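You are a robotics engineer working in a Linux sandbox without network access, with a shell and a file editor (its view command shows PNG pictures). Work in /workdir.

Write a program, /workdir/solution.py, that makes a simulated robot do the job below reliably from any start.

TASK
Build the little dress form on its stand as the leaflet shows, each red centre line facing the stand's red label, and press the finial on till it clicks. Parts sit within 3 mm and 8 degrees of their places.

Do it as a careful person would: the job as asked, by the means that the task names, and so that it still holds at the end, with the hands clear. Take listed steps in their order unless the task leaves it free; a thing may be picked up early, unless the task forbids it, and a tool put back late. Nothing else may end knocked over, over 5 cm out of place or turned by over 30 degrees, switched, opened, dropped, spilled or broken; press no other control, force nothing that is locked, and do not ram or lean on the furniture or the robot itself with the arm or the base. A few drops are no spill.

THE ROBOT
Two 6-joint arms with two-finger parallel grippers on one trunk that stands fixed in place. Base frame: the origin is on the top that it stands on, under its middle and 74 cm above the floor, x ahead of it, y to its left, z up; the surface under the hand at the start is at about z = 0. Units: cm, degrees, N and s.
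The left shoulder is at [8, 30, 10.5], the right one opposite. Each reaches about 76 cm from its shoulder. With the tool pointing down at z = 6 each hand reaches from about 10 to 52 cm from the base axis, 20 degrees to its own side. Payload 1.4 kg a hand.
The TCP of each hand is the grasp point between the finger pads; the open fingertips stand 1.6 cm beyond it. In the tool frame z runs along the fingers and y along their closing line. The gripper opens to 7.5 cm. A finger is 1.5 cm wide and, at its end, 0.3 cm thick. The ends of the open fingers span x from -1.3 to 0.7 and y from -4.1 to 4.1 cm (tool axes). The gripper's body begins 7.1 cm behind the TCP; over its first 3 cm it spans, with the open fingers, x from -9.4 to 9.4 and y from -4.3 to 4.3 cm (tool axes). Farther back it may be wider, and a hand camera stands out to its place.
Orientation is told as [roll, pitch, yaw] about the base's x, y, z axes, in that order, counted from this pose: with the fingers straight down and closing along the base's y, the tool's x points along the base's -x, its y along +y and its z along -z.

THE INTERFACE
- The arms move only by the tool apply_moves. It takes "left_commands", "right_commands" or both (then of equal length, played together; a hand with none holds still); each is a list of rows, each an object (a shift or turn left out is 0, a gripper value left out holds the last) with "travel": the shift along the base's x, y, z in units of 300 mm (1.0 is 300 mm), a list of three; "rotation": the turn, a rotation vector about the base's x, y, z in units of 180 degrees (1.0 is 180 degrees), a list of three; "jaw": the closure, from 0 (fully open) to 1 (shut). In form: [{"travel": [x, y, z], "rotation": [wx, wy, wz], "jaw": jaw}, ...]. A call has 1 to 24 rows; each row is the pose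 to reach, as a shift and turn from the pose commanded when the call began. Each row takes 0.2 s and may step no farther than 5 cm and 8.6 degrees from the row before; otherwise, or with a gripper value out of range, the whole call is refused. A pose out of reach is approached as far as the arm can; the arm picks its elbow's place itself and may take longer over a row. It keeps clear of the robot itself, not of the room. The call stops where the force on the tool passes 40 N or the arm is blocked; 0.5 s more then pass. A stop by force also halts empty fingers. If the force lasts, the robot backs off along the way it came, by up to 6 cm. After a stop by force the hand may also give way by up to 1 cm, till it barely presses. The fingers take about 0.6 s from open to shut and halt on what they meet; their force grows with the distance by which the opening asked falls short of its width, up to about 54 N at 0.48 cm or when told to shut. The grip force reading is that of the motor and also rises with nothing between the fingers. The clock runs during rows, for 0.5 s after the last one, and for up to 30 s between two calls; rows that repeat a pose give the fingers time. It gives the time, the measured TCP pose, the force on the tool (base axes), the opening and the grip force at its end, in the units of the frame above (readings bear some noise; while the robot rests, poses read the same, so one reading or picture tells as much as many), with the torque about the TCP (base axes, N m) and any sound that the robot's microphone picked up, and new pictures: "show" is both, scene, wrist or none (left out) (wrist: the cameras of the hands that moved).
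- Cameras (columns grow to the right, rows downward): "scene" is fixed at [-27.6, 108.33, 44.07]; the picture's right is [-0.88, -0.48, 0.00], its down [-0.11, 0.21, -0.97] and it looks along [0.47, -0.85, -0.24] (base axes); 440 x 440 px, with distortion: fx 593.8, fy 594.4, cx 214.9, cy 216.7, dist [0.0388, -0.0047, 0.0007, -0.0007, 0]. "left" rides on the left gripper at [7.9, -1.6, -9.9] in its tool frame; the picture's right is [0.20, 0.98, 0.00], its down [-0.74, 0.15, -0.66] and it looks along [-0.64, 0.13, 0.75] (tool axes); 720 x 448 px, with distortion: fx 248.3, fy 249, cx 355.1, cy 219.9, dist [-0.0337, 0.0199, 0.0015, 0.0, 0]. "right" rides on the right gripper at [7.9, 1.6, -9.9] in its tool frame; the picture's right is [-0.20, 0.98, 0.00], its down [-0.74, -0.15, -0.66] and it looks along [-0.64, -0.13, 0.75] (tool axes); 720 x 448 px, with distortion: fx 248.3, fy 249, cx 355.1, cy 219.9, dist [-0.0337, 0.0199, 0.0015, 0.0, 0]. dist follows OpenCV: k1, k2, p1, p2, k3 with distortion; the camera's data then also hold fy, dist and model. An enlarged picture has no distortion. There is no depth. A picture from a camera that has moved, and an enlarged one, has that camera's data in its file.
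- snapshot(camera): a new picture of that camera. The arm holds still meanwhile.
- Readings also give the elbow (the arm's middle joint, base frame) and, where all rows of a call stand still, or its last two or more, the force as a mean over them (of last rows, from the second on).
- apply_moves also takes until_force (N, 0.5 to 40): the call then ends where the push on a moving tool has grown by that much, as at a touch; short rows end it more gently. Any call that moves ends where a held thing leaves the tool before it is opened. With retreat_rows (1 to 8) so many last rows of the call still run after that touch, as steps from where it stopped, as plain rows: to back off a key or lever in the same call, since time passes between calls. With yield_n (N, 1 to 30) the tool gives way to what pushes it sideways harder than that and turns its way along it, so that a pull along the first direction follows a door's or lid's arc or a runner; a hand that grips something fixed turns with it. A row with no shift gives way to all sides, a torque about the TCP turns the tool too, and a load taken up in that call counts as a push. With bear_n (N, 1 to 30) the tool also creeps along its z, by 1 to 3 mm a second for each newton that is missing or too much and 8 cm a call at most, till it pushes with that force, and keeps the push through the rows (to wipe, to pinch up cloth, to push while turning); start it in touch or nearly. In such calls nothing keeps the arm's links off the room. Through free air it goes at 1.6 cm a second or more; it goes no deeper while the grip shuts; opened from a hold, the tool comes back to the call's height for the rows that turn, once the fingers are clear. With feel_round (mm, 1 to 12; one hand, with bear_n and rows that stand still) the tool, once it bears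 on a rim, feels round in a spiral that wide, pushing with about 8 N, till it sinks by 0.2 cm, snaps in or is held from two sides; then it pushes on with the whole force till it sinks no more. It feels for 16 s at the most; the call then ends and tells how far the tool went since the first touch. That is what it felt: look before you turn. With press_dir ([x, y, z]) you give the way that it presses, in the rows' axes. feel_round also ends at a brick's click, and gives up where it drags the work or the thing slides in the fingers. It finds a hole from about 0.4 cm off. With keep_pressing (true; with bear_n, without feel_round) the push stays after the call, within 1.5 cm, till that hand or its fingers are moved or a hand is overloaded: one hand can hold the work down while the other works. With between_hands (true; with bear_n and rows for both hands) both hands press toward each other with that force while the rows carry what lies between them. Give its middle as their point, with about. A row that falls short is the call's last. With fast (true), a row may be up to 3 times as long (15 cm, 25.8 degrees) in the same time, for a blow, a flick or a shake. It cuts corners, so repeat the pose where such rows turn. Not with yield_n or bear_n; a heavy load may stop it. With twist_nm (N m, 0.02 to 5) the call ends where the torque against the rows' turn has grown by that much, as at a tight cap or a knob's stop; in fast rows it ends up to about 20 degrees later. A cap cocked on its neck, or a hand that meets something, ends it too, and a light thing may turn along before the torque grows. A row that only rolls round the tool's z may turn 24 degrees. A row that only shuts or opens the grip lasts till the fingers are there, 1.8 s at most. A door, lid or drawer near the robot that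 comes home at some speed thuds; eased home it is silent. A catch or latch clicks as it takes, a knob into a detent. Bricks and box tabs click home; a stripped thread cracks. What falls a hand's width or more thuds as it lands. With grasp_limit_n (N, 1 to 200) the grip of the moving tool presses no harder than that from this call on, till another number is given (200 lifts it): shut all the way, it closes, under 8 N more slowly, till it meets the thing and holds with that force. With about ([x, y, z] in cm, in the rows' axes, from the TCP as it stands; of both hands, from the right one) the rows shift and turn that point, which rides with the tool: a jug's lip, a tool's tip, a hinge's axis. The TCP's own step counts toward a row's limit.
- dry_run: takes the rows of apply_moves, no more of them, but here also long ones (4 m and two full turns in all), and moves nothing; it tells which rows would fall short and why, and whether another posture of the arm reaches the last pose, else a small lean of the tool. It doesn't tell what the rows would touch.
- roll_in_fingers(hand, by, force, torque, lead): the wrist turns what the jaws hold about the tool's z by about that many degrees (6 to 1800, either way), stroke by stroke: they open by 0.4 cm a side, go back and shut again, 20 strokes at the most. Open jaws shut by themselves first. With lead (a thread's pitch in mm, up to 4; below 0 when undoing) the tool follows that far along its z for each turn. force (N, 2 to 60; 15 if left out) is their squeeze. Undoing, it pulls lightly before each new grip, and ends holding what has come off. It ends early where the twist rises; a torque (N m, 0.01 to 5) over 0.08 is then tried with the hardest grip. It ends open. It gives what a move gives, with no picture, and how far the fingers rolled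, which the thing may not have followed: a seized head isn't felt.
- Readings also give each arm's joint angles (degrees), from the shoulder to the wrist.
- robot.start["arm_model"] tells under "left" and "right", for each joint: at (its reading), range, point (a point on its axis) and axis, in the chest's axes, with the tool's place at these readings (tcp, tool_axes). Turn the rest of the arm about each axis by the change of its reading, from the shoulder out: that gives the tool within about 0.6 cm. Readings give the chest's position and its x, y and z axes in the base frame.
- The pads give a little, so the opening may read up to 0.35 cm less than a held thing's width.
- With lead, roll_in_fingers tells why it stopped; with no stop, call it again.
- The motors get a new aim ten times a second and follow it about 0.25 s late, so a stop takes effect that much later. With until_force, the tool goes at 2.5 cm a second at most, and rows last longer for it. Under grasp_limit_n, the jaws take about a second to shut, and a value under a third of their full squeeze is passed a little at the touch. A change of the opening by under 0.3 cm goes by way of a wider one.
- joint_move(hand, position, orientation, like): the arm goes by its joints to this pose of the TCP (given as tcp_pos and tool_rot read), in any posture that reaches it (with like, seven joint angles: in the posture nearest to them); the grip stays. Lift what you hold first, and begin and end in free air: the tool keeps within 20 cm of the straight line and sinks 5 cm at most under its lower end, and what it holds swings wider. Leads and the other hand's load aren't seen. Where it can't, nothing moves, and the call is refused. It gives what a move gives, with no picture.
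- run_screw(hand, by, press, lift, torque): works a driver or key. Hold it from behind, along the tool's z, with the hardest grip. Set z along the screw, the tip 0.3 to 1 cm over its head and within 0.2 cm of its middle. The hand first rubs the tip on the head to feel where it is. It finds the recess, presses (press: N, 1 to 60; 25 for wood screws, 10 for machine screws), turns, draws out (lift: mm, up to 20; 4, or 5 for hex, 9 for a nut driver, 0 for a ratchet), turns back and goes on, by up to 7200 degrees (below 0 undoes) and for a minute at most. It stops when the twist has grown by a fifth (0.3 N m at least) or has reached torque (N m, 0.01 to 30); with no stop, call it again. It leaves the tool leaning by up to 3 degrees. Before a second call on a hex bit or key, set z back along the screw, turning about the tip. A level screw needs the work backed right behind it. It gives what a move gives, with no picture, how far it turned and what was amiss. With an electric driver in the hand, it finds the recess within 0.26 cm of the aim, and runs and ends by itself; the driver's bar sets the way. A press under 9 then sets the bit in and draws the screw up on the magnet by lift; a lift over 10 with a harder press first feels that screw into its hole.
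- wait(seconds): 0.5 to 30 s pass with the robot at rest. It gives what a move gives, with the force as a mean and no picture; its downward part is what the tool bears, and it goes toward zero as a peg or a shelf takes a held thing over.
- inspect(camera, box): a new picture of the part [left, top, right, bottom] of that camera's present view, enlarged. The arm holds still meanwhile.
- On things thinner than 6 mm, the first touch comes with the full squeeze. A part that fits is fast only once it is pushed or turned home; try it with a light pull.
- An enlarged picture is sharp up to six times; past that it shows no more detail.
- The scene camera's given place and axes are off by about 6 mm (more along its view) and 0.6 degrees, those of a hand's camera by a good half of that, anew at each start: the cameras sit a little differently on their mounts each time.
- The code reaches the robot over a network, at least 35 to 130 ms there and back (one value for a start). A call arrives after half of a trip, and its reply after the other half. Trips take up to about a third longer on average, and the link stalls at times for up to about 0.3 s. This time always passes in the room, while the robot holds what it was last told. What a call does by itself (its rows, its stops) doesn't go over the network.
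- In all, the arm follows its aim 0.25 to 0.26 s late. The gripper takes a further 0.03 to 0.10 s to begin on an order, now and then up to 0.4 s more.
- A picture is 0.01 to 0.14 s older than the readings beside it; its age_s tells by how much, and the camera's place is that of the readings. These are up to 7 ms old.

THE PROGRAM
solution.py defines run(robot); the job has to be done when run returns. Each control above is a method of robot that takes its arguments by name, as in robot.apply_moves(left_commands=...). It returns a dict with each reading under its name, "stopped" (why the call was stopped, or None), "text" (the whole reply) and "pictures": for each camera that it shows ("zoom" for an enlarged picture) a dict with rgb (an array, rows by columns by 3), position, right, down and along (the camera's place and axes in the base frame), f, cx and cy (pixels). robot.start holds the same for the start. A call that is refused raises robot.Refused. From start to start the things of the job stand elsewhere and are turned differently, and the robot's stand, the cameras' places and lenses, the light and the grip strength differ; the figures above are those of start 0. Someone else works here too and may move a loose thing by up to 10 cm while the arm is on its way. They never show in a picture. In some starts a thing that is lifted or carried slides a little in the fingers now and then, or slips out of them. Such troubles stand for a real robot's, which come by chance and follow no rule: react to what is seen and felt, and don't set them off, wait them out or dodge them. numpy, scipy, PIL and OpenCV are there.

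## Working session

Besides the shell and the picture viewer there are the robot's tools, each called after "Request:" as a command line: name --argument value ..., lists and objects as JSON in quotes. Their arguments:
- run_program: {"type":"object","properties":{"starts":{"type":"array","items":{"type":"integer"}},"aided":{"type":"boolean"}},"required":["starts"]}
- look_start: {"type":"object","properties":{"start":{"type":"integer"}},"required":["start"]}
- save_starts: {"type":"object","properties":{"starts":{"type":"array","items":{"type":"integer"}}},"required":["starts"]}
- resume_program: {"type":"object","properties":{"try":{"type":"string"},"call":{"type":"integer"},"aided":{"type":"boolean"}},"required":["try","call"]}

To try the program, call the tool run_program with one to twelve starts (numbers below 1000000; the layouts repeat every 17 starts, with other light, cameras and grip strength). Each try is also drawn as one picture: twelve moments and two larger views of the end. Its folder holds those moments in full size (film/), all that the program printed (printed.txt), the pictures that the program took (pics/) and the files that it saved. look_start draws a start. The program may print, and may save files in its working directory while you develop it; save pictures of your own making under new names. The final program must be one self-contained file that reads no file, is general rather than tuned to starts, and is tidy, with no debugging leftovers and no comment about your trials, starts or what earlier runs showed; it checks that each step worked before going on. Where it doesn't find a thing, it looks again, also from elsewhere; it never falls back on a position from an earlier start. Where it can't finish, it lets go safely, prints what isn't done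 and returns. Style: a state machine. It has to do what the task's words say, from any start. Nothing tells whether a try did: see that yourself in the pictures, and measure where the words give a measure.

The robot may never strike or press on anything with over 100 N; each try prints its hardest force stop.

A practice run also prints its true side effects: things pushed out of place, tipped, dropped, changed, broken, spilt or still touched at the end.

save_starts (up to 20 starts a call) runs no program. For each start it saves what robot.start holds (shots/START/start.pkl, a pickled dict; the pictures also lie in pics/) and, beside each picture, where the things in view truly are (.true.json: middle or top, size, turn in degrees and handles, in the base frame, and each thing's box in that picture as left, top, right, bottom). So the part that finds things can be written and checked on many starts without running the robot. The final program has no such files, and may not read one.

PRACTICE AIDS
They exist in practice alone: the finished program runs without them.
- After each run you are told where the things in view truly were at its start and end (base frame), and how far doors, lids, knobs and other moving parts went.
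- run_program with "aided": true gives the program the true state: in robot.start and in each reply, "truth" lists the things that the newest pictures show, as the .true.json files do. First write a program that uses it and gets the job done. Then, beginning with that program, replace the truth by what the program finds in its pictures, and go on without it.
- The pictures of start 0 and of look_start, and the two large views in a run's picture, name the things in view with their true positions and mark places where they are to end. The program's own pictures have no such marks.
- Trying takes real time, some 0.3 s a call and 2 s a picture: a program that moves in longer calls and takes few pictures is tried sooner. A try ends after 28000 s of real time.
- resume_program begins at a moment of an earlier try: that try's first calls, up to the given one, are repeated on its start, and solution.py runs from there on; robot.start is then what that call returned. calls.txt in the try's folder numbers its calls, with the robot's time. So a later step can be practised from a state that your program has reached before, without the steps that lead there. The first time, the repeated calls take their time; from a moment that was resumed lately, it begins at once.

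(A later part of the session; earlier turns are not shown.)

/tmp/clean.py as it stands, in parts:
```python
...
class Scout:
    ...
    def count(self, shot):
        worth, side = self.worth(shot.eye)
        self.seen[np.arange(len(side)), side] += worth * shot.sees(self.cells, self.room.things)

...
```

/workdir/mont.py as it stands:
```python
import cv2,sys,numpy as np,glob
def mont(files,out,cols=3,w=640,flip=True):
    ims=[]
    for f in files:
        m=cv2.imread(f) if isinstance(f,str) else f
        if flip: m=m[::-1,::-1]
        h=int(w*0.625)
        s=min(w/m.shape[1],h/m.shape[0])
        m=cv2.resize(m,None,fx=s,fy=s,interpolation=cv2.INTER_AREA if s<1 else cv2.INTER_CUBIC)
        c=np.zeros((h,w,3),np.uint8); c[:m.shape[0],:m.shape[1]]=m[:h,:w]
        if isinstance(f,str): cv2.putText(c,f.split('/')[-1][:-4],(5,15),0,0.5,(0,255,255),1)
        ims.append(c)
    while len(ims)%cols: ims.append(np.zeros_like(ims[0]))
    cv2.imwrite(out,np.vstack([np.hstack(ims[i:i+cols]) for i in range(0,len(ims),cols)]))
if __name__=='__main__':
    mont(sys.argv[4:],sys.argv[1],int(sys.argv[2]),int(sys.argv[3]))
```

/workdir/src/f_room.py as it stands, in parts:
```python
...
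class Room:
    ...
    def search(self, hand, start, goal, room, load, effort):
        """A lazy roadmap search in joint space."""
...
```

Request:
run_program --starts '[1057,1058,1059,1060,1061,1062,1063,1064]'

```text
start 1057: the program ran to its end; ended at 950 s after 660 calls; force stops 0; side effects: none; picture: runs/044_start1057/film.png
truly, at the start (base frame, cm): square form pole middle [45.6, 21.0, 5.4], turned -90.0 degrees; skirt cage middle [18.7, 39.1, 2.1], turned 54.0 degrees; hip section middle [49.1, -18.9, 4.0], turned 121.0 degrees; waist section middle [32.0, 26.5, 2.8], turned -129.0 degrees; bust section middle [40.6, 35.7, 4.8], turned -89.0 degrees; neck section middle [48.8, 11.7, 2.5], turned 19.0 degrees; form arm middle [27.0, -29.8, 3.6], turned 24.0 degrees; form arm middle [35.4, 17.4, 4.2], turned -65.0 degrees; neck plate middle [41.1, -2.2, 1.0], turned -103.0 degrees; wooden finial middle [39.0, -8.3, 2.1], turned 45.0 degrees; blue project board middle [35.6, 8.0, 1.4], turned -90.0 degrees; small form stand middle [31.6, 8.0, 2.6], turned -90.0 degrees; dress form leaflet middle [65.4, 8.0, 13.3], turned -90.0 degrees
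truly, at the end (base frame, cm): square form pole middle [31.6, 8.0, 6.8], turned -180.0 degrees; skirt cage middle [31.6, 8.0, 8.1], turned -90.0 degrees; hip section middle [31.8, 8.0, 13.0], turned -90.0 degrees; waist section middle [31.7, 8.1, 17.4], turned -90.0 degrees; bust section middle [31.3, 8.1, 22.6], turned -90.0 degrees; neck section middle [31.7, 8.1, 27.5], turned -91.0 degrees; form arm middle [31.8, 2.2, 21.3], turned -90.0 degrees; form arm middle [31.7, 13.9, 21.3], turned 90.0 degrees; neck plate middle [31.7, 8.1, 28.4], turned -80.0 degrees; wooden finial middle [31.7, 8.1, 30.3], turned 67.0 degrees
The form is built and the finial has clicked.

start 1058: the program ran to its end; ended at 941 s after 611 calls; force stops 0; side effects: none; picture: runs/044_start1058/film.png
truly, at the start (base frame, cm): square form pole middle [45.6, 21.0, 5.4], turned -90.0 degrees; skirt cage middle [20.9, 2.4, 2.1], turned 91.0 degrees; hip section middle [35.8, -23.4, 4.0], turned 70.0 degrees; waist section middle [15.9, 15.1, 2.7], turned 109.0 degrees; bust section middle [49.7, 34.2, 4.8], turned 84.0 degrees; neck section middle [11.5, -12.3, 1.9], turned -9.0 degrees; form arm middle [51.1, 1.6, 4.2], turned -147.0 degrees; form arm middle [30.6, 46.2, 3.6], turned -136.0 degrees; neck plate middle [21.4, -15.7, 1.0], turned -117.0 degrees; wooden finial middle [47.5, -5.4, 2.1], turned 36.0 degrees; blue project board middle [35.6, 8.0, 1.4], turned -90.0 degrees; small form stand middle [31.6, 8.0, 2.6], turned -90.0 degrees; dress form leaflet middle [65.4, 8.0, 13.3], turned -90.0 degrees
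truly, at the end (base frame, cm): skirt cage middle [31.6, 8.0, 8.1], turned 90.0 degrees; hip section middle [31.8, 8.0, 13.0], turned -90.0 degrees; waist section middle [31.6, 8.0, 17.4], turned -90.0 degrees; bust section middle [31.3, 8.0, 22.6], turned -91.0 degrees; neck section middle [31.7, 8.0, 27.5], turned -91.0 degrees; form arm middle [31.5, 2.1, 21.3], turned -91.0 degrees; form arm middle [31.8, 13.8, 21.3], turned 89.0 degrees; neck plate middle [31.6, 8.0, 28.4], turned -95.0 degrees; wooden finial middle [31.7, 8.0, 30.3], turned 65.0 degrees
The form is built and the finial has clicked.

start 1059: the program ran to its end; ended at 1117 s after 725 calls; force stops 0; side effects: none; picture: runs/044_start1059/film.png
truly, at the start (base frame, cm): square form pole middle [45.6, 1.0, 5.4], turned -90.0 degrees; skirt cage middle [42.3, 20.9, 2.1], turned 90.0 degrees; hip section middle [23.4, -27.8, 4.0], turned -59.0 degrees; waist section middle [20.8, 11.0, 2.8], turned -121.0 degrees; bust section middle [46.6, -7.7, 4.8], turned -139.0 degrees; neck section middle [31.2, -0.7, 2.5], turned -102.0 degrees; form arm middle [11.6, -17.2, 1.4], turned 87.0 degrees; form arm middle [27.6, 24.8, 3.6], turned 32.0 degrees; neck plate middle [23.6, -0.7, 1.0], turned -32.0 degrees; wooden finial middle [24.1, -10.1, 2.1], turned -177.0 degrees; blue project board middle [35.6, -12.0, 1.4], turned -90.0 degrees; small form stand middle [31.6, -12.0, 2.6], turned -90.0 degrees; dress form leaflet middle [65.8, -11.4, 13.3], turned -89.0 degrees
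truly, at the end (base frame, cm): square form pole middle [31.6, -12.0, 6.8], turned 180.0 degrees; skirt cage middle [31.6, -12.0, 8.1], turned 90.0 degrees; hip section middle [31.8, -11.9, 13.0], turned -90.0 degrees; waist section middle [31.6, -11.9, 17.4], turned -90.0 degrees; bust section middle [31.2, -11.9, 22.6], turned -91.0 degrees; neck section middle [31.7, -11.9, 27.5], turned -91.0 degrees; form arm middle [31.6, -17.8, 21.3], turned -91.0 degrees; form arm middle [31.7, -6.0, 21.3], turned 89.0 degrees; neck plate middle [31.7, -11.9, 28.4], turned 33.0 degrees; wooden finial middle [31.6, -11.9, 30.3], turned 167.0 degrees; blue denim shorts middle [16.7, 77.0, 0.5], its own corners (two of the hem, then the upper outer ends) [[40.5, 108.6, 1.3], [40.4, 45.4, 0.8], [-7.4, 57.2, 0.8], [-7.4, 96.5, 1.7]], the middle of its top edge [-7.5, 77.0, 0.4], 100% lying open; small form stand middle [31.6, -12.0, 2.6], turned -90.0 degrees; blue project board middle [35.6, -12.0, 1.4], turned -90.0 degrees
The form is built and the finial has clicked.

start 1060: the program ran to its end; ended at 942 s after 659 calls; force stops 0; side effects: none; picture: runs/044_start1060/film.png
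truly, at the start (base frame, cm): square form pole middle [45.6, 21.0, 5.4], turned -90.0 degrees; skirt cage middle [19.0, 5.2, 2.1], turned 89.0 degrees; hip section middle [30.3, -21.3, 4.0], turned -88.0 degrees; waist section middle [33.9, 30.6, 2.8], turned -122.0 degrees; bust section middle [48.3, 32.0, 4.8], turned -27.0 degrees; neck section middle [30.3, 18.0, 2.5], turned -70.0 degrees; form arm middle [39.0, 13.5, 4.2], turned 87.0 degrees; form arm middle [42.0, 45.4, 3.6], turned -176.0 degrees; neck plate middle [49.6, -6.2, 1.0], turned 99.0 degrees; blue project board middle [35.6, 8.0, 1.4], turned -90.0 degrees; small form stand middle [31.6, 8.0, 2.6], turned -90.0 degrees; dress form leaflet middle [65.4, 8.0, 13.3], turned -90.0 degrees
truly, at the end (base frame, cm): square form pole middle [31.6, 8.0, 6.8], turned -90.0 degrees; skirt cage middle [31.6, 8.0, 8.1], turned 90.0 degrees; hip section middle [31.7, 8.1, 13.0], turned -89.0 degrees; waist section middle [31.5, 8.0, 17.4], turned -89.0 degrees; bust section middle [31.1, 8.0, 22.6], turned -88.0 degrees; neck section middle [31.5, 8.1, 27.5], turned -89.0 degrees; form arm middle [31.7, 2.2, 21.3], turned -88.0 degrees; form arm middle [31.4, 13.9, 21.3], turned 92.0 degrees; neck plate middle [31.5, 8.0, 28.4], turned 118.0 degrees; wooden finial middle [31.5, 8.1, 30.3], turned -175.0 degrees
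The form is built and the finial has clicked.

start 1061: the program ran to its end; ended at 886 s after 633 calls; force stops 0; side effects: none; picture: runs/044_start1061/film.png
truly, at the start (base frame, cm): square form pole middle [45.6, 16.0, 5.4], turned -90.0 degrees; skirt cage middle [23.5, 39.4, 1.8], turned -162.0 degrees; hip section middle [41.2, -19.6, 4.0], turned -93.0 degrees; waist section middle [6.8, 16.1, 2.2], turned -145.0 degrees; bust section middle [35.4, 19.1, 4.8], turned -165.0 degrees; neck section middle [39.3, 9.1, 2.5], turned -96.0 degrees; form arm middle [26.5, -13.8, 4.2], turned -170.0 degrees; form arm middle [22.0, 24.7, 4.2], turned -25.0 degrees; neck plate middle [20.3, -6.1, 1.0], turned 83.0 degrees; wooden finial middle [22.1, 5.8, 2.1], turned -173.0 degrees; blue project board middle [35.6, 3.0, 1.4], turned -90.0 degrees; small form stand middle [31.6, 3.0, 2.6], turned -90.0 degrees; dress form leaflet middle [65.4, 3.0, 13.3], turned -90.0 degrees
truly, at the end (base frame, cm): skirt cage middle [31.6, 3.0, 8.1], turned 89.0 degrees; hip section middle [31.8, 3.0, 13.0], turned -90.0 degrees; waist section middle [31.6, 3.1, 17.4], turned -90.0 degrees; bust section middle [31.2, 3.1, 22.6], turned -90.0 degrees; neck section middle [31.6, 3.1, 27.5], turned -90.0 degrees; form arm middle [31.6, -2.8, 21.3], turned -90.0 degrees; form arm middle [31.6, 8.9, 21.3], turned 90.0 degrees; neck plate middle [31.6, 3.0, 28.4], turned 39.0 degrees; wooden finial middle [31.6, 3.1, 30.3], turned 172.0 degrees
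The form is built and the finial has clicked.

start 1062: the program ran to its end; ended at 937 s after 631 calls; force stops 0; side effects: none; picture: runs/044_start1062/film.png
truly, at the start (base frame, cm): square form pole middle [45.6, 16.0, 5.4], turned -90.0 degrees; skirt cage middle [13.9, -2.1, 1.8], turned 121.0 degrees; hip section middle [47.3, -31.9, 3.9], turned -67.0 degrees; waist section middle [1.9, 16.7, 2.2], turned 14.0 degrees; bust section middle [27.6, 21.1, 4.8], turned -137.0 degrees; neck section middle [40.9, 8.1, 2.5], turned -23.0 degrees; form arm middle [51.8, -17.9, 4.2], turned -68.0 degrees; form arm middle [35.0, 36.2, 4.2], turned 37.0 degrees; wooden finial middle [51.4, -9.9, 2.1], turned 96.0 degrees; blue project board middle [35.6, 3.0, 1.4], turned -90.0 degrees; small form stand middle [31.6, 3.0, 2.6], turned -90.0 degrees; dress form leaflet middle [65.4, 3.0, 13.3], turned -90.0 degrees
truly, at the end (base frame, cm): square form pole middle [31.6, 3.0, 6.8], turned -90.0 degrees; skirt cage middle [31.6, 3.0, 8.1], turned 91.0 degrees; hip section middle [31.8, 3.1, 13.0], turned -90.0 degrees; waist section middle [31.6, 3.1, 17.4], turned -90.0 degrees; bust section middle [31.2, 3.1, 22.6], turned -90.0 degrees; neck section middle [31.5, 3.1, 27.5], turned -90.0 degrees; form arm middle [31.6, -2.8, 21.3], turned -90.0 degrees; form arm middle [31.6, 9.0, 21.3], turned 90.0 degrees; neck plate middle [31.6, 3.1, 28.4], turned 87.0 degrees
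The form is built and the finial has clicked.

start 1063: the program ran to its end; ended at 985 s after 709 calls; force stops 0; side effects: none; picture: runs/044_start1063/film.png
truly, at the start (base frame, cm): square form pole middle [45.6, 11.0, 5.4], turned -90.0 degrees; skirt cage middle [17.5, 29.2, 2.1], turned 166.0 degrees; hip section middle [47.5, -28.4, 4.0], turned 127.0 degrees; waist section middle [20.2, -0.3, 2.8], turned -35.0 degrees; bust section middle [47.3, 30.9, 4.8], turned -161.0 degrees; neck section middle [35.7, -23.2, 2.5], turned -115.0 degrees; form arm middle [39.8, -15.4, 4.2], turned -154.0 degrees; form arm middle [42.7, 1.5, 4.2], turned -40.0 degrees; wooden finial middle [30.9, 6.9, 2.1], turned -55.0 degrees; blue project board middle [35.6, -2.0, 1.4], turned -90.0 degrees; small form stand middle [31.6, -2.0, 2.6], turned -90.0 degrees; dress form leaflet middle [65.5, 1.1, 13.3], turned -90.0 degrees
truly, at the end (base frame, cm): skirt cage middle [31.6, -2.0, 8.1], turned 90.0 degrees; hip section middle [31.8, -2.0, 13.0], turned -90.0 degrees; waist section middle [31.5, -2.0, 17.4], turned -90.0 degrees; bust section middle [31.2, -2.0, 22.6], turned -91.0 degrees; neck section middle [31.6, -2.0, 27.5], turned -90.0 degrees; form arm middle [31.5, -7.9, 21.3], turned -91.0 degrees; form arm middle [31.7, 3.9, 21.3], turned 89.0 degrees; neck plate middle [31.5, -2.0, 28.4], turned -139.0 degrees
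The form is built and the finial has clicked.

start 1064: the program ran to its end; ended at 1010 s after 705 calls; force stops 0; side effects: none; picture: runs/044_start1064/film.png
truly, at the start (base frame, cm): square form pole middle [45.6, 11.0, 5.4], turned -90.0 degrees; skirt cage middle [25.1, -14.2, 2.1], turned -45.0 degrees; hip section middle [20.9, -1.7, 4.0], turned -172.0 degrees; waist section middle [37.9, 33.0, 2.7], turned -76.0 degrees; bust section middle [50.2, 31.1, 4.8], turned -131.0 degrees; neck section middle [41.0, 12.6, 2.5], turned -26.0 degrees; form arm middle [22.3, -23.9, 4.2], turned 112.0 degrees; form arm middle [33.8, 36.9, 1.3], turned 177.0 degrees; neck plate middle [40.4, -9.7, 1.0], turned -152.0 degrees; wooden finial middle [42.2, -1.2, 2.1], turned -160.0 degrees; blue project board middle [35.6, -2.0, 1.4], turned -90.0 degrees; small form stand middle [31.6, -2.0, 2.6], turned -90.0 degrees; dress form leaflet middle [65.4, -2.0, 13.3], turned -90.0 degrees; teal project board middle [36.7, -2.0, -19.1], turned -90.0 degrees
truly, at the end (base frame, cm): square form pole middle [31.6, -2.0, 6.8], turned 180.0 degrees; skirt cage middle [31.6, -1.9, 8.1], turned -90.0 degrees; hip section middle [31.8, -1.9, 13.0], turned -90.0 degrees; waist section middle [31.5, -1.9, 17.4], turned -90.0 degrees; bust section middle [31.1, -1.9, 22.6], turned -90.0 degrees; neck section middle [31.5, -1.9, 27.5], turned -90.0 degrees; form arm middle [31.5, -7.8, 21.3], turned -90.0 degrees; form arm middle [31.5, 4.0, 21.3], turned 90.0 degrees; neck plate middle [31.5, -1.9, 28.4], turned -124.0 degrees; wooden finial middle [31.5, -1.9, 30.3], turned -55.0 degrees
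The form is built and the finial has clicked.
```

```bash
cd /workdir; cmp solution.py solution_v2.py && echo same; for s in 1062 1063; do ls runs/044_start$s/pics/*zoom*.png | tail -4; done; python mont.py /tmp/fin44.png 4 480 $(for s in 1062 1063; do ls runs/044_start$s/pics/*zoom*.png | tail -4; done)
```

```text
same
runs/044_start1062/pics/669_zoom.png
runs/044_start1062/pics/670_zoom.png
runs/044_start1062/pics/675_zoom.png
runs/044_start1062/pics/681_zoom.png
runs/044_start1063/pics/747_zoom.png
runs/044_start1063/pics/748_zoom.png
runs/044_start1063/pics/753_zoom.png
runs/044_start1063/pics/759_zoom.png
```

View /tmp/fin44.png

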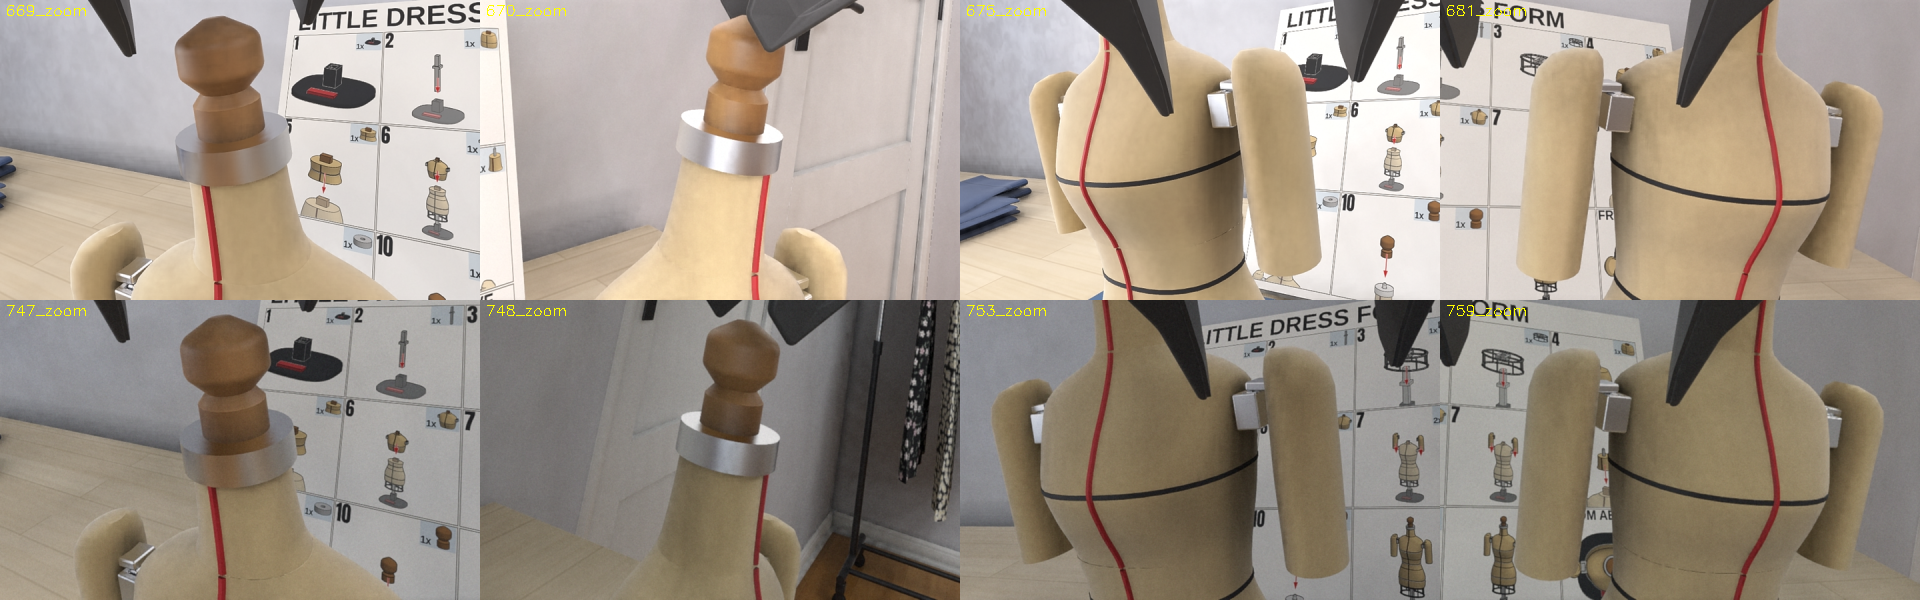

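Request:
run_program --starts '[1065,1066,1067,1068,1069,1070,1071]'

```text
start 1065: the program ran to its end; ended at 980 s after 680 calls; force stops 0; side effects: none; picture: runs/045_start1065/film.png
truly, at the start (base frame, cm): square form pole middle [45.6, 21.0, 5.4], turned -90.0 degrees; skirt cage middle [38.9, 33.4, 2.1], turned 25.0 degrees; hip section middle [47.7, -12.4, 4.0], turned 121.0 degrees; waist section middle [33.4, 24.4, 2.8], turned -11.0 degrees; bust section middle [46.5, 12.5, 4.8], turned -77.0 degrees; neck section middle [15.6, -1.7, 2.3], turned -124.0 degrees; form arm middle [49.1, 1.0, 4.2], turned 103.0 degrees; form arm middle [17.8, 6.2, 4.2], turned 32.0 degrees; neck plate middle [35.4, -12.2, 1.0], turned -13.0 degrees; wooden finial middle [38.5, 17.3, 2.1], turned 35.0 degrees; blue project board middle [35.6, 8.0, 1.4], turned -90.0 degrees; small form stand middle [31.6, 8.0, 2.6], turned -90.0 degrees; dress form leaflet middle [65.9, 9.2, 13.3], turned -89.0 degrees
truly, at the end (base frame, cm): square form pole middle [31.6, 8.0, 6.8], turned -180.0 degrees; skirt cage middle [31.6, 8.0, 8.1], turned -90.0 degrees; hip section middle [31.8, 8.0, 13.0], turned -90.0 degrees; waist section middle [31.6, 8.0, 17.4], turned -90.0 degrees; bust section middle [31.2, 8.1, 22.6], turned -90.0 degrees; neck section middle [31.7, 8.1, 27.5], turned -91.0 degrees; form arm middle [31.6, 2.2, 21.3], turned -90.0 degrees; form arm middle [31.7, 13.9, 21.3], turned 90.0 degrees; wooden finial middle [31.6, 8.1, 30.3], turned 34.0 degrees
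The form is built and the finial has clicked.

start 1066: the program ran to its end; ended at 1205 s after 753 calls; force stops 0; side effects: none; picture: runs/045_start1066/film.png
truly, at the start (base frame, cm): square form pole middle [45.6, 1.0, 5.4], turned -90.0 degrees; skirt cage middle [14.2, 20.2, 1.8], turned 150.0 degrees; hip section middle [32.5, -48.1, 3.8], turned 8.0 degrees; waist section middle [29.7, 22.8, 2.7], turned -85.0 degrees; bust section middle [47.5, 15.2, 4.8], turned -85.0 degrees; neck section middle [43.1, -13.2, 2.5], turned 157.0 degrees; form arm middle [7.1, -13.6, 3.6], turned 81.0 degrees; form arm middle [16.8, 12.3, 4.2], turned -91.0 degrees; neck plate middle [46.9, -42.4, 1.0], turned 65.0 degrees; wooden finial middle [7.8, -4.5, 1.5], turned -55.0 degrees; blue project board middle [35.6, -12.0, 1.4], turned -90.0 degrees; small form stand middle [31.6, -12.0, 2.6], turned -90.0 degrees; dress form leaflet middle [65.4, -12.0, 13.3], turned -90.0 degrees; teal project board middle [36.7, -12.0, -19.1], turned -90.0 degrees
truly, at the end (base frame, cm): square form pole middle [31.6, -12.0, 6.8], turned -90.0 degrees; skirt cage middle [31.7, -12.0, 8.1], turned 90.0 degrees; hip section middle [31.9, -12.0, 13.0], turned -90.0 degrees; waist section middle [31.7, -12.0, 17.4], turned -90.0 degrees; bust section middle [31.3, -12.0, 22.6], turned -90.0 degrees; neck section middle [31.7, -12.0, 27.5], turned -90.0 degrees; form arm middle [31.7, -17.8, 21.3], turned -90.0 degrees; form arm middle [31.7, -6.1, 21.3], turned 90.0 degrees; neck plate middle [31.7, -12.0, 28.4], turned 115.0 degrees; wooden finial middle [31.7, -12.0, 30.3], turned -176.0 degrees; blue denim shorts middle [16.7, 77.0, 0.5],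 its own corners (two of the hem, then the upper outer ends) [[40.5, 108.6, 1.3], [40.4, 45.4, 0.8], [-7.4, 57.2, 0.8], [-7.4, 96.5, 1.7]], the middle of its top edge [-7.5, 77.0, 0.4], 100% lying open; small form stand middle [31.6, -12.0, 2.6], turned -90.0 degrees; blue project board middle [35.6, -12.0, 1.4], turned -90.0 degrees
The form is built and the finial has clicked.

start 1067: the program ran to its end; ended at 1102 s after 763 calls; force stops 0; side effects: none; picture: runs/045_start1067/film.png
truly, at the start (base frame, cm): square form pole middle [45.6, 11.0, 5.4], turned -90.0 degrees; skirt cage middle [36.9, 26.6, 2.1], turned -112.0 degrees; hip section middle [38.0, -37.0, 3.9], turned -11.0 degrees; waist section middle [14.9, 16.2, 2.6], turned -179.0 degrees; bust section middle [50.8, 27.5, 4.8], turned -144.0 degrees; neck section middle [27.4, -11.8, 2.5], turned 147.0 degrees; form arm middle [39.2, -2.9, 4.2], turned 171.0 degrees; form arm middle [25.2, 8.9, 4.2], turned -39.0 degrees; neck plate middle [21.6, 0.5, 1.0], turned 0.0 degrees; wooden finial middle [26.1, -24.0, 2.1], turned -86.0 degrees; blue project board middle [35.6, -2.0, 1.4], turned -90.0 degrees; small form stand middle [31.6, -2.0, 2.6], turned -90.0 degrees; dress form leaflet middle [65.4, -2.0, 13.3], turned -90.0 degrees
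truly, at the end (base frame, cm): square form pole middle [31.6, -2.0, 6.8], turned -180.0 degrees; skirt cage middle [31.6, -2.0, 8.1], turned 90.0 degrees; hip section middle [31.8, -1.9, 13.0], turned -90.0 degrees; waist section middle [31.6, -1.9, 17.4], turned -90.0 degrees; bust section middle [31.2, -1.8, 22.6], turned -90.0 degrees; neck section middle [31.6, -1.8, 27.5], turned -90.0 degrees; form arm middle [31.6, -7.7, 21.3], turned -90.0 degrees; form arm middle [31.6, 4.0, 21.3], turned 90.0 degrees
The form is built and the finial has clicked.

start 1068: the program ran to its end; ended at 944 s after 681 calls; force stops 0; side effects: none; picture: runs/045_start1068/film.png
truly, at the start (base frame, cm): square form pole middle [45.6, 16.0, 5.4], turned -90.0 degrees; skirt cage middle [20.0, 8.0, 2.1], turned 5.0 degrees; hip section middle [38.2, -20.6, 4.0], turned -123.0 degrees; waist section middle [38.6, 13.6, 2.8], turned 4.0 degrees; bust section middle [45.1, 36.3, 4.8], turned -94.0 degrees; neck section middle [25.1, -7.8, 2.5], turned -41.0 degrees; form arm middle [18.8, -4.6, 4.2], turned -129.0 degrees; form arm middle [54.0, 27.2, 4.2], turned -7.0 degrees; neck plate middle [41.7, 5.9, 1.0], turned 59.0 degrees; blue project board middle [35.6, 3.0, 1.4], turned -90.0 degrees; small form stand middle [31.6, 3.0, 2.6], turned -90.0 degrees; dress form leaflet middle [65.4, 3.0, 13.3], turned -90.0 degrees
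truly, at the end (base frame, cm): square form pole middle [31.6, 3.0, 6.8], turned -90.0 degrees; skirt cage middle [31.6, 3.0, 8.1], turned -90.0 degrees; hip section middle [31.7, 3.0, 13.0], turned -90.0 degrees; waist section middle [31.6, 3.0, 17.4], turned -90.0 degrees; bust section middle [31.1, 2.9, 22.6], turned -90.0 degrees; neck section middle [31.5, 2.9, 27.5], turned -91.0 degrees; form arm middle [31.6, -2.9, 21.3], turned -90.0 degrees; form arm middle [31.6, 8.8, 21.3], turned 90.0 degrees
The form is built and the finial has clicked.

start 1069: the program ran to its end; ended at 1141 s after 754 calls; force stops 0; side effects: none; picture: runs/045_start1069/film.png
truly, at the start (base frame, cm): square form pole middle [45.6, 11.0, 5.4], turned -90.0 degrees; skirt cage middle [19.2, 10.0, 2.1], turned -38.0 degrees; hip section middle [45.1, -1.9, 4.0], turned -87.0 degrees; waist section middle [47.2, 29.3, 2.8], turned -167.0 degrees; bust section middle [36.2, 10.0, 4.8], turned -23.0 degrees; neck section middle [36.6, -21.2, 2.5], turned 15.0 degrees; form arm middle [19.5, 0.5, 4.2], turned -30.0 degrees; form arm middle [10.7, -13.9, 3.6], turned 68.0 degrees; neck plate middle [37.2, -13.6, 1.0], turned -46.0 degrees; wooden finial middle [49.3, 9.2, 2.1], turned 91.0 degrees; blue project board middle [35.6, -2.0, 1.4], turned -90.0 degrees; small form stand middle [31.6, -2.0, 2.6], turned -90.0 degrees; dress form leaflet middle [65.4, -2.0, 13.3], turned -90.0 degrees
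truly, at the end (base frame, cm): square form pole middle [31.6, -2.0, 6.8], turned -180.0 degrees; skirt cage middle [31.7, -2.0, 8.1], turned -90.0 degrees; hip section middle [31.8, -2.0, 13.0], turned -90.0 degrees; waist section middle [31.6, -2.0, 17.4], turned -90.0 degrees; bust section middle [31.2, -2.0, 22.6], turned -90.0 degrees; neck section middle [31.7, -2.0, 27.5], turned -90.0 degrees; form arm middle [31.7, 3.9, 21.3], turned 90.0 degrees; form arm middle [31.7, -7.9, 21.3], turned -90.0 degrees
The form is built and the finial has clicked.

start 1070: the program ran to its end; ended at 1056 s after 700 calls; force stops 0; side effects: none; picture: runs/045_start1070/film.png
truly, at the start (base frame, cm): square form pole middle [45.6, 21.0, 5.4], turned -90.0 degrees; skirt cage middle [13.7, 12.9, 1.8], turned 11.0 degrees; hip section middle [28.5, -8.0, 4.0], turned -53.0 degrees; waist section middle [37.6, 38.2, 2.8], turned -3.0 degrees; bust section middle [43.0, 29.9, 4.8], turned -161.0 degrees; neck section middle [35.2, -17.8, 2.5], turned 137.0 degrees; form arm middle [22.3, -23.8, 4.2], turned -35.0 degrees; form arm middle [37.1, 21.5, 4.2], turned -71.0 degrees; neck plate middle [42.2, -2.4, 1.0], turned 88.0 degrees; wooden finial middle [17.9, -8.4, 2.1], turned -30.0 degrees; blue project board middle [35.6, 8.0, 1.4], turned -90.0 degrees; small form stand middle [31.6, 8.0, 2.6], turned -90.0 degrees; dress form leaflet middle [65.4, 8.0, 13.3], turned -90.0 degrees
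truly, at the end (base frame, cm): skirt cage middle [31.6, 8.0, 8.1], turned 90.0 degrees; hip section middle [31.8, 8.0, 13.0], turned -91.0 degrees; waist section middle [31.5, 7.9, 17.4], turned -91.0 degrees; bust section middle [31.2, 8.0, 22.6], turned -92.0 degrees; neck section middle [31.6, 7.9, 27.5], turned -92.0 degrees; form arm middle [31.4, 2.1, 21.3], turned -92.0 degrees; form arm middle [31.8, 13.8, 21.3], turned 88.0 degrees; neck plate middle [31.6, 7.9, 28.4], turned 91.0 degrees; wooden finial middle [31.6, 7.9, 30.3], turned -10.0 degrees
The form is built and the finial has clicked.

start 1071: the program ran to its end; ended at 852 s after 612 calls; force stops 0; side effects: none; picture: runs/045_start1071/film.png
truly, at the start (base frame, cm): square form pole middle [45.6, 11.0, 5.4], turned -90.0 degrees; skirt cage middle [30.0, 9.1, 2.1], turned -16.0 degrees; hip section middle [46.6, -8.8, 4.0], turned -180.0 degrees; waist section middle [8.8, -10.3, 2.2], turned -83.0 degrees; bust section middle [34.6, 23.6, 4.8], turned -16.0 degrees; neck section middle [37.6, -31.8, 2.5], turned -88.0 degrees; form arm middle [33.8, 37.1, 3.6], turned 0.0 degrees; neck plate middle [19.7, -15.8, 1.0], turned 92.0 degrees; wooden finial middle [49.0, -34.2, 2.1], turned -135.0 degrees; blue project board middle [35.6, -2.0, 1.4], turned -90.0 degrees; dress form leaflet middle [65.4, -2.0, 13.3], turned -90.0 degrees
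truly, at the end (base frame, cm): square form pole middle [31.6, -2.0, 6.8], turned -180.0 degrees; skirt cage middle [31.6, -2.0, 8.1], turned -90.0 degrees; hip section middle [31.8, -1.9, 13.0], turned -90.0 degrees; waist section middle [31.6, -1.9, 17.4], turned -90.0 degrees; bust section middle [31.2, -1.9, 22.6], turned -90.0 degrees; neck section middle [31.6, -1.9, 27.5], turned -90.0 degrees; form arm middle [31.5, -7.8, 21.3], turned -90.0 degrees; form arm middle [31.6, 3.9, 21.3], turned 90.0 degrees; neck plate middle [31.6, -1.9, 28.4], turned 100.0 degrees; wooden finial middle [31.6, -1.9, 30.3], turned -74.0 degrees
The form is built and the finial has clicked.
```

```bash
cd /workdir; cmp solution.py solution_v2.py && echo same; python mont.py /tmp/fin45.png 4 480 $(for s in 1065 1067 1068 1069; do ls runs/045_start$s/pics/*zoom*.png | tail -4 | head -2; done) $(for s in 1065 1067 1068 1069; do ls runs/045_start$s/film/* | tail -1; done); ls runs/045_start1066; sed -n '100,104p' runs/045_start1066/calls.txt | cut -c1-300; for d in runs/044_start* runs/045_start*; do echo "$d: $(grep -oiE 'thud|left the (tool|fingers|grip)|leaves the|slipped|slid|snap\b|click|refused|blocked' $d/calls.txt | sort | uniq -c | tr '\n' ' ')"; done
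```

```text
same
calls.txt
film
film.png
pics
printed.txt
solution.py
100 204.0 s apply_moves
101 205.1 s wait
102 206.9 s apply_moves
103 212.3 s apply_moves
104 217.8 s apply_moves
runs/044_start1057: 
runs/044_start1058: 
runs/044_start1059: 
runs/044_start1060: 
runs/044_start1061: 
runs/044_start1062: 
runs/044_start1063: 
runs/044_start1064: 
runs/045_start1065: 
runs/045_start1066: 
runs/045_start1067: 
runs/045_start1068: 
runs/045_start1069: 
runs/045_start1070: 
runs/045_start1071: 
```

View /tmp/fin45.png

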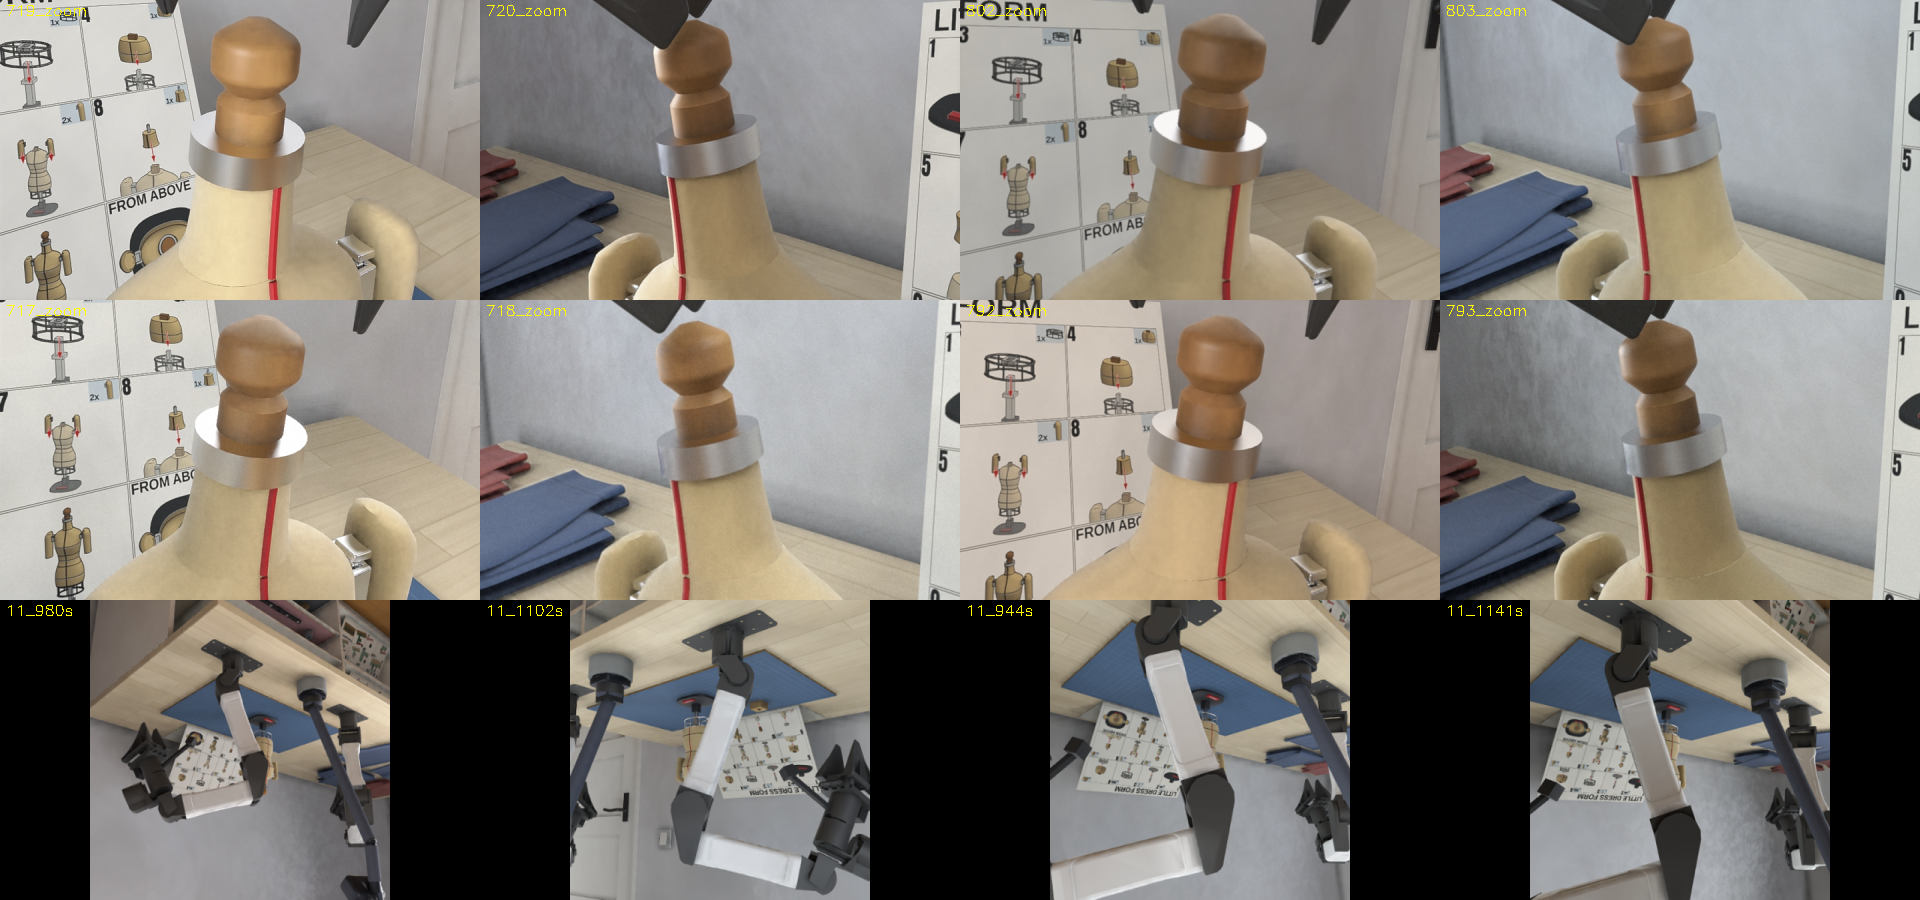

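```bash
cd /workdir; grep -n "def search" -A42 src/k_eyes.py; grep -n "def look_from" -A16 src/k_eyes.py; grep -n "def confirm" -A30 src/k_eyes.py; cat > t71.py <<'EOF'
import sys,re,glob
for d in sys.argv[1:]:
    c=[l.split() for l in open(d+'/calls.txt') if l[0].isdigit()]
    s=''.join({'apply_moves':'m','wait':'w','snapshot':'S','inspect':'z'}.get(x[3],'?') for x in c)
    print(d, re.sub('m+',lambda m:str(len(m.group())),s))
EOF
python t71.py runs/042_start1050 runs/042_start1051 runs/045_start1066; grep -n "TROUBLE" -B1 -A3 runs/042_start1050/log.txt | cut -c1-120 | head -30
```

```text
100:    def search(self, centre, radius, looks, tools=None):
101-        """Looks round a place, with one free hand after the other, until nothing is missing."""
102-        arms = self.free_arms(centre)
103-        for arm in arms:
104-            arm.climb()
105-        self.room.unseen = 10.5
106-        scout, finder = tools or (Scout(self.planner, centre, radius), Finder(self.room, centre, radius + 10))
107-        for arm in arms:
108-            for _, shot in self.look_round(scout, arm, looks):
109-                finder.add(shot)
110-            self.identify(finder)
111-            if not self.missing:
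112-                break
113-
114-    def identify(self, finder):
115-        """Finds missing things in the finder's pictures: first those that surely stand there, then others by a closer look."""
116-        for effort, name in itertools.product(Effort, self.missing):
117-            if name in self.parts or effort is Effort.PROPPED and not (name in STEPS and name in self.last_seen):
118-                continue
119-            at_a_glance = effort is Effort.UPRIGHT
120-            for thing, share in itertools.islice(finder.find(kind_of(name), effort), 1 if at_a_glance else 3):
121-                if share > SURE if at_a_glance else self.holds_up(thing):
122-                    self.parts[name] = thing
123-                    self.room.things.append(thing)
124-                    log('   found', name, thing)
125-                    break
126-        if not self.missing:
127-            self.room.unseen = 0.0
128-
129-    def holds_up(self, thing):
130-        """Whether an enlarged picture from close by bears a find out."""
131-        arm = self.free_arms(thing.middle)[0]
132-        self.rig.park(arm.other)
133-        self.look_from(arm, self.planner.viewpoints(arm, points_of(thing), [arm.other.tool], []))
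134-        enough = SURE if is_lying(thing.pose) else (PRESENT + SURE) / 2
135-        return self.confirm(thing, arm, enough) is not None and is_possible(self.room, thing)
136-
137-    def look_from(self, arm, views):
138-        """Takes a picture from the first of the poses that the arm gets to, or else from where it is; tells which."""
139-        arrived = any(arm.travel(T, 1) for T in views)
140-        if not arrived:
141-            log('   no viewpoint', len(views))
142-        self.rig.pause()
137:    def look_from(self, arm, views):
138-        """Takes a picture from the first of the poses that the arm gets to, or else from where it is; tells which."""
139-        arrived = any(arm.travel(T, 1) for T in views)
140-        if not arrived:
141-            log('   no viewpoint', len(views))
142-        self.rig.pause()
143-        arm.snapshot()
144-        return arrived
145-
146-    def refit(self, thing, shots, starts, doubt, base=None):
147-        """Fits a thing, and its base with it, from one start after the other until it shows plainly; tells the support."""
148-        others = [other for other in self.room.things if other not in (thing, base)]
149-
150-        def attempt(at, reach, handicap=0):
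151-            part, cameras = thing.moved(at, doubt(thing.moved(at), reach)), [copy.copy(shot) for shot in shots]
152-            bases = [base.moved(base.pose, spread([0.3, 0.3, 1], [0.16 * reach] * 2 + [0.03]))] if base else []
153-            fit([part, *bases], cameras, others, [r for r in (1.2, 0.8, 0.45, 0.2, 0.1) if r <= reach])
177:    def confirm(self, thing, arm, enough=PRESENT):
178-        """Measures a loose part from close by; tells the error of the arm's pose there, or None if the part is gone."""
179-        shot = arm.zoom(points_of(thing))
180-        starts = [(thing.pose, 0.5), (thing.pose, 1.2)]
181-        share = self.refit(thing, [shot], starts, lambda part, reach: loose_doubt(self.room, part, 8 * reach, 0.6 * reach))
182-        log('      pinned', is_lying(thing.pose) and '%.2f' % (share - support(thing.moved(thing.pose @ pose(0.6 * EZ)), [shot], [t for t in self.room.things if t is not thing])[0]))
183-        others = [other for other in self.room.things if other is not thing]
184-        if share > enough and (not is_lying(thing.pose) or is_pinned(thing, [shot], others)):
185-            return arm.error_in(shot)
186-        return None
187-
188-    def measure_load(self, arm, shots, base=None):
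189-        """Measures how the part lies in the fingers, even if it has slid; tells the error of the arm's pose, or None."""
190-        held, tool = arm.carried(), arm.tool
191-        slides = [pose([x, 0, z], ry(turn)) for x, z, turn in
192-                  [(0, 0, 0), (0, 0.8, 0), (0, 0, 14), (0, 0, -14), (0.8, 0.3, 0), (-0.8, 0.3, 0), (0, 0.5, 28), (0, 0.5, -28)]]
193-        starts = [(held.pose, 0.5), (held.pose, 0.8)] + [(tool @ slide @ arm.load.pose, 1.2) for slide in slides]
194-        for shot in shots:
195-            shot.doubt = shot.doubt + spread(0.1, 0.05)
196-        if self.refit(held, shots, starts, lambda part, width: spread(6 * width ** 2, 0.5 * width ** 2), base) <= PRESENT:
197-            return None
198-        error = arm.error_in(shots[0])
199-        arm.load.pose = inverse(tool) @ error @ held.pose
200-        return error
201-
202-    def check_round(self, shot):
203-        """The names of the things that the picture should show and doesn't."""
204-        edges, gone = EdgeMap(shot), []
205-        screens = self.room.things + [arm.carried() for arm in self.rig.arms.values() if arm.load]
206-        for name, thing in self.parts.items():
207-            if thing in self.room.things and np.linalg.norm(thing.middle - shot.eye) < 36 and self.doubted.count(name) < 2:
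runs/042_start1050 1wS1wS2wS1wS1wS1wS1wS2wS1wS1wS2wS1wS1wSz1wSz2wSz2wSz9wSz4wSz2wSz8wSz6wSz4wSz12wSz4wSz2wSz8wSz4wSz3wSz12wS1wSwzz4wzz5wzz3wzz3wzz4wSz9wS1wSwzz4wzz2wzz3wzz3wzz3wSz11wSz4wSz3wSz10wS1wSwzz5wzz3wzz3wzz3wzz3wSz10wSz4wSz4wSz11wS1wSwzz4wzz1wzz3wzz3wzz3wSz10wSz5wSz4wSz15wS1wS1wS2wSz11wS1wSwzz4wzz2wzz3wzz3wzz3wSz7wS1wSwzz3wzz1wzz3wzz3wzz3wSz12wSz4wSz5wSz11wS1wSwzz5wzz6wzz3wzz3wzz3wSz11wS1wSwzz3wzz3wzz3wzz3wzz3wSz10wS1wSwzz3wzz1wzz3wzz3wzz3wSz8wS1wSwzz5wzz2wzz7wzz2wSz2wSz1
runs/042_start1051 1wS1wS2wS1wS1wS1wS1wS2wS1wS1wS2wS1wS2wSz3wS3wS1wS1wS3wSz10wSz4wSz3wSz11wSz4wSz2wSz10wS1wSwzz5wzz4wzz3wzz3wzz3wSz9wS1wSwzz4wzz3wzz3wzz3wzz3wSz11wS1wSwzz5wzz1wzz3wzz3wzz3wSz12wS1wSwzz5wzz5wzz3wzz3wzz4wSz10wSz4wSz4wSz9wS1wSwzz5wzz4wzz3wzz3wzz3wSz9wS1wSwzz5wzz2wzz3wzz3wzz3wSz12wSz4wSz3wSz9wS1wSwzz3wzz2wzz3wzz3wzz4wSz10wS1wSwzz4wzz3wzz3wzz3wzz3wSz11wS1wSwzz4wzz2wzz3wzz3wzz3wSz9wS1wSwzz4wzz1wzz7wzz2wSz2wSz1
runs/045_start1066 1wS1wS2wS1wS1wS1wS1wS2wS1wS2wS1wS2wS2wSz4wS1wS2wS3wSz11wSz4wSz3wSz9w4wSz9wS2wSwzz3wzz4wzz3wzz3wzz4wSz8wS1wSwzz5wzz2wzz3wzz3wzz3wSz10wSz4wSz3wSz11wS2wSwzz5wzz1wzz3wzz3wzz4wSz10wS1wSwzz3wzz1wzz3wzz3wzz3wSz11wS1wSwzz4wzz2wzz3wzz3wzz4wSz10wSz4wSz3wSz10wS2wSwzz5wzz3wzz3wzz3wzz5wSz13wS1wS1wS1wSz2wSz7ww1wSz4wSz4wSz11wS1wS1wS1wSz3wSz10wS1wSwzz4wzz2wzz3wzz3wzz4wSz11wS1wSwzz5wzz3wzz3wzz3wzz4wSz8wS1wSwzz4wzz2wzz3wzz3wzz3wSz9w2wSz7wS1wSwzz3wzz2wzz8wzz2wSz2wSz1
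314-   [451] stopped: stopped in row 12 (right hand): the held thing left the tool; the commanded pose is now the measur
315:TROUBLE Trouble('the part has left the fingers')
316-== RECOVER bust call 451 clock 691.5 real 1122 cpu 83
317-== SEARCH bust call 452 clock 693.3 real 1124 cpu 83
318-      find bust UPRIGHT [0.59 0.38 0.59]
```

```bash
cd /workdir; cat > t72.py <<'EOF'
import sys,re,glob
out=[]
for d in sys.argv[1:]:
    c=[l.split() for l in open(d+'/calls.txt') if l[0].isdigit()]
    s=''.join({'apply_moves':'m','wait':'w','snapshot':'S','inspect':'z'}.get(x[3],'?') for x in c)
    first=re.search('zm{6,}',s).start()
    hits=[]
    for m in re.finditer(r'z(m+w?w?m*)((?:wSm*){3,})',s[first:]):
        k=s[:first+m.start()+1]; pic=k.count('S')+k.count('z')
        hits.append((c[first+m.start()][1]+'s',len(m.group(1)),m.group(2).count('S')))
        pics=sorted(p for p in glob.glob(d+'/pics/*.png') if not p.split('/')[-1].startswith('000'))
        n=m.group(2).count('S'); out+=[pics[pic-1],pics[pic],pics[pic+n]]
    print(d,hits,'second tries',len(re.findall(r'zm+wm*wS',s[first:])),'joins',len(re.findall('SwzZ?z',s)))
open('/tmp/list.txt','w').write(' '.join(out))
EOF
python t72.py runs/042_start105[0-6]; echo; python t72.py runs/044_start* runs/045_start*; wc -w /tmp/list.txt; python mont.py /tmp/srch.png 6 320 $(cat /tmp/list.txt)
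```

```text
runs/042_start1050 [('676.1s', 15, 4)] second tries 0 joins 10
runs/042_start1051 [] second tries 0 joins 10
runs/042_start1052 [('850.9s', 3, 4)] second tries 1 joins 12
runs/042_start1053 [('379.8s', 12, 4), ('606.6s', 3, 4), ('959.7s', 12, 3)] second tries 0 joins 8
runs/042_start1054 [('788.8s', 14, 4)] second tries 1 joins 11
runs/042_start1055 [] second tries 0 joins 10
runs/042_start1056 [('210.2s', 3, 5)] second tries 0 joins 10

runs/044_start1057 [] second tries 0 joins 10
runs/044_start1058 [] second tries 0 joins 10
runs/044_start1059 [] second tries 0 joins 10
runs/044_start1060 [] second tries 0 joins 11
runs/044_start1061 [] second tries 0 joins 10
runs/044_start1062 [] second tries 0 joins 10
runs/044_start1063 [('278.9s', 3, 4)] second tries 1 joins 10
runs/044_start1064 [] second tries 0 joins 10
runs/045_start1065 [] second tries 1 joins 10
runs/045_start1066 [('696.1s', 13, 4), ('864.3s', 11, 4)] second tries 2 joins 10
runs/045_start1067 [] second tries 1 joins 10
runs/045_start1068 [('120.9s', 9, 4)] second tries 0 joins 10
runs/045_start1069 [] second tries 1 joins 10
runs/045_start1070 [('852.4s', 5, 5)] second tries 1 joins 10
runs/045_start1071 [('354.9s', 3, 4)] second tries 0 joins 10
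18 /tmp/list.txt
```

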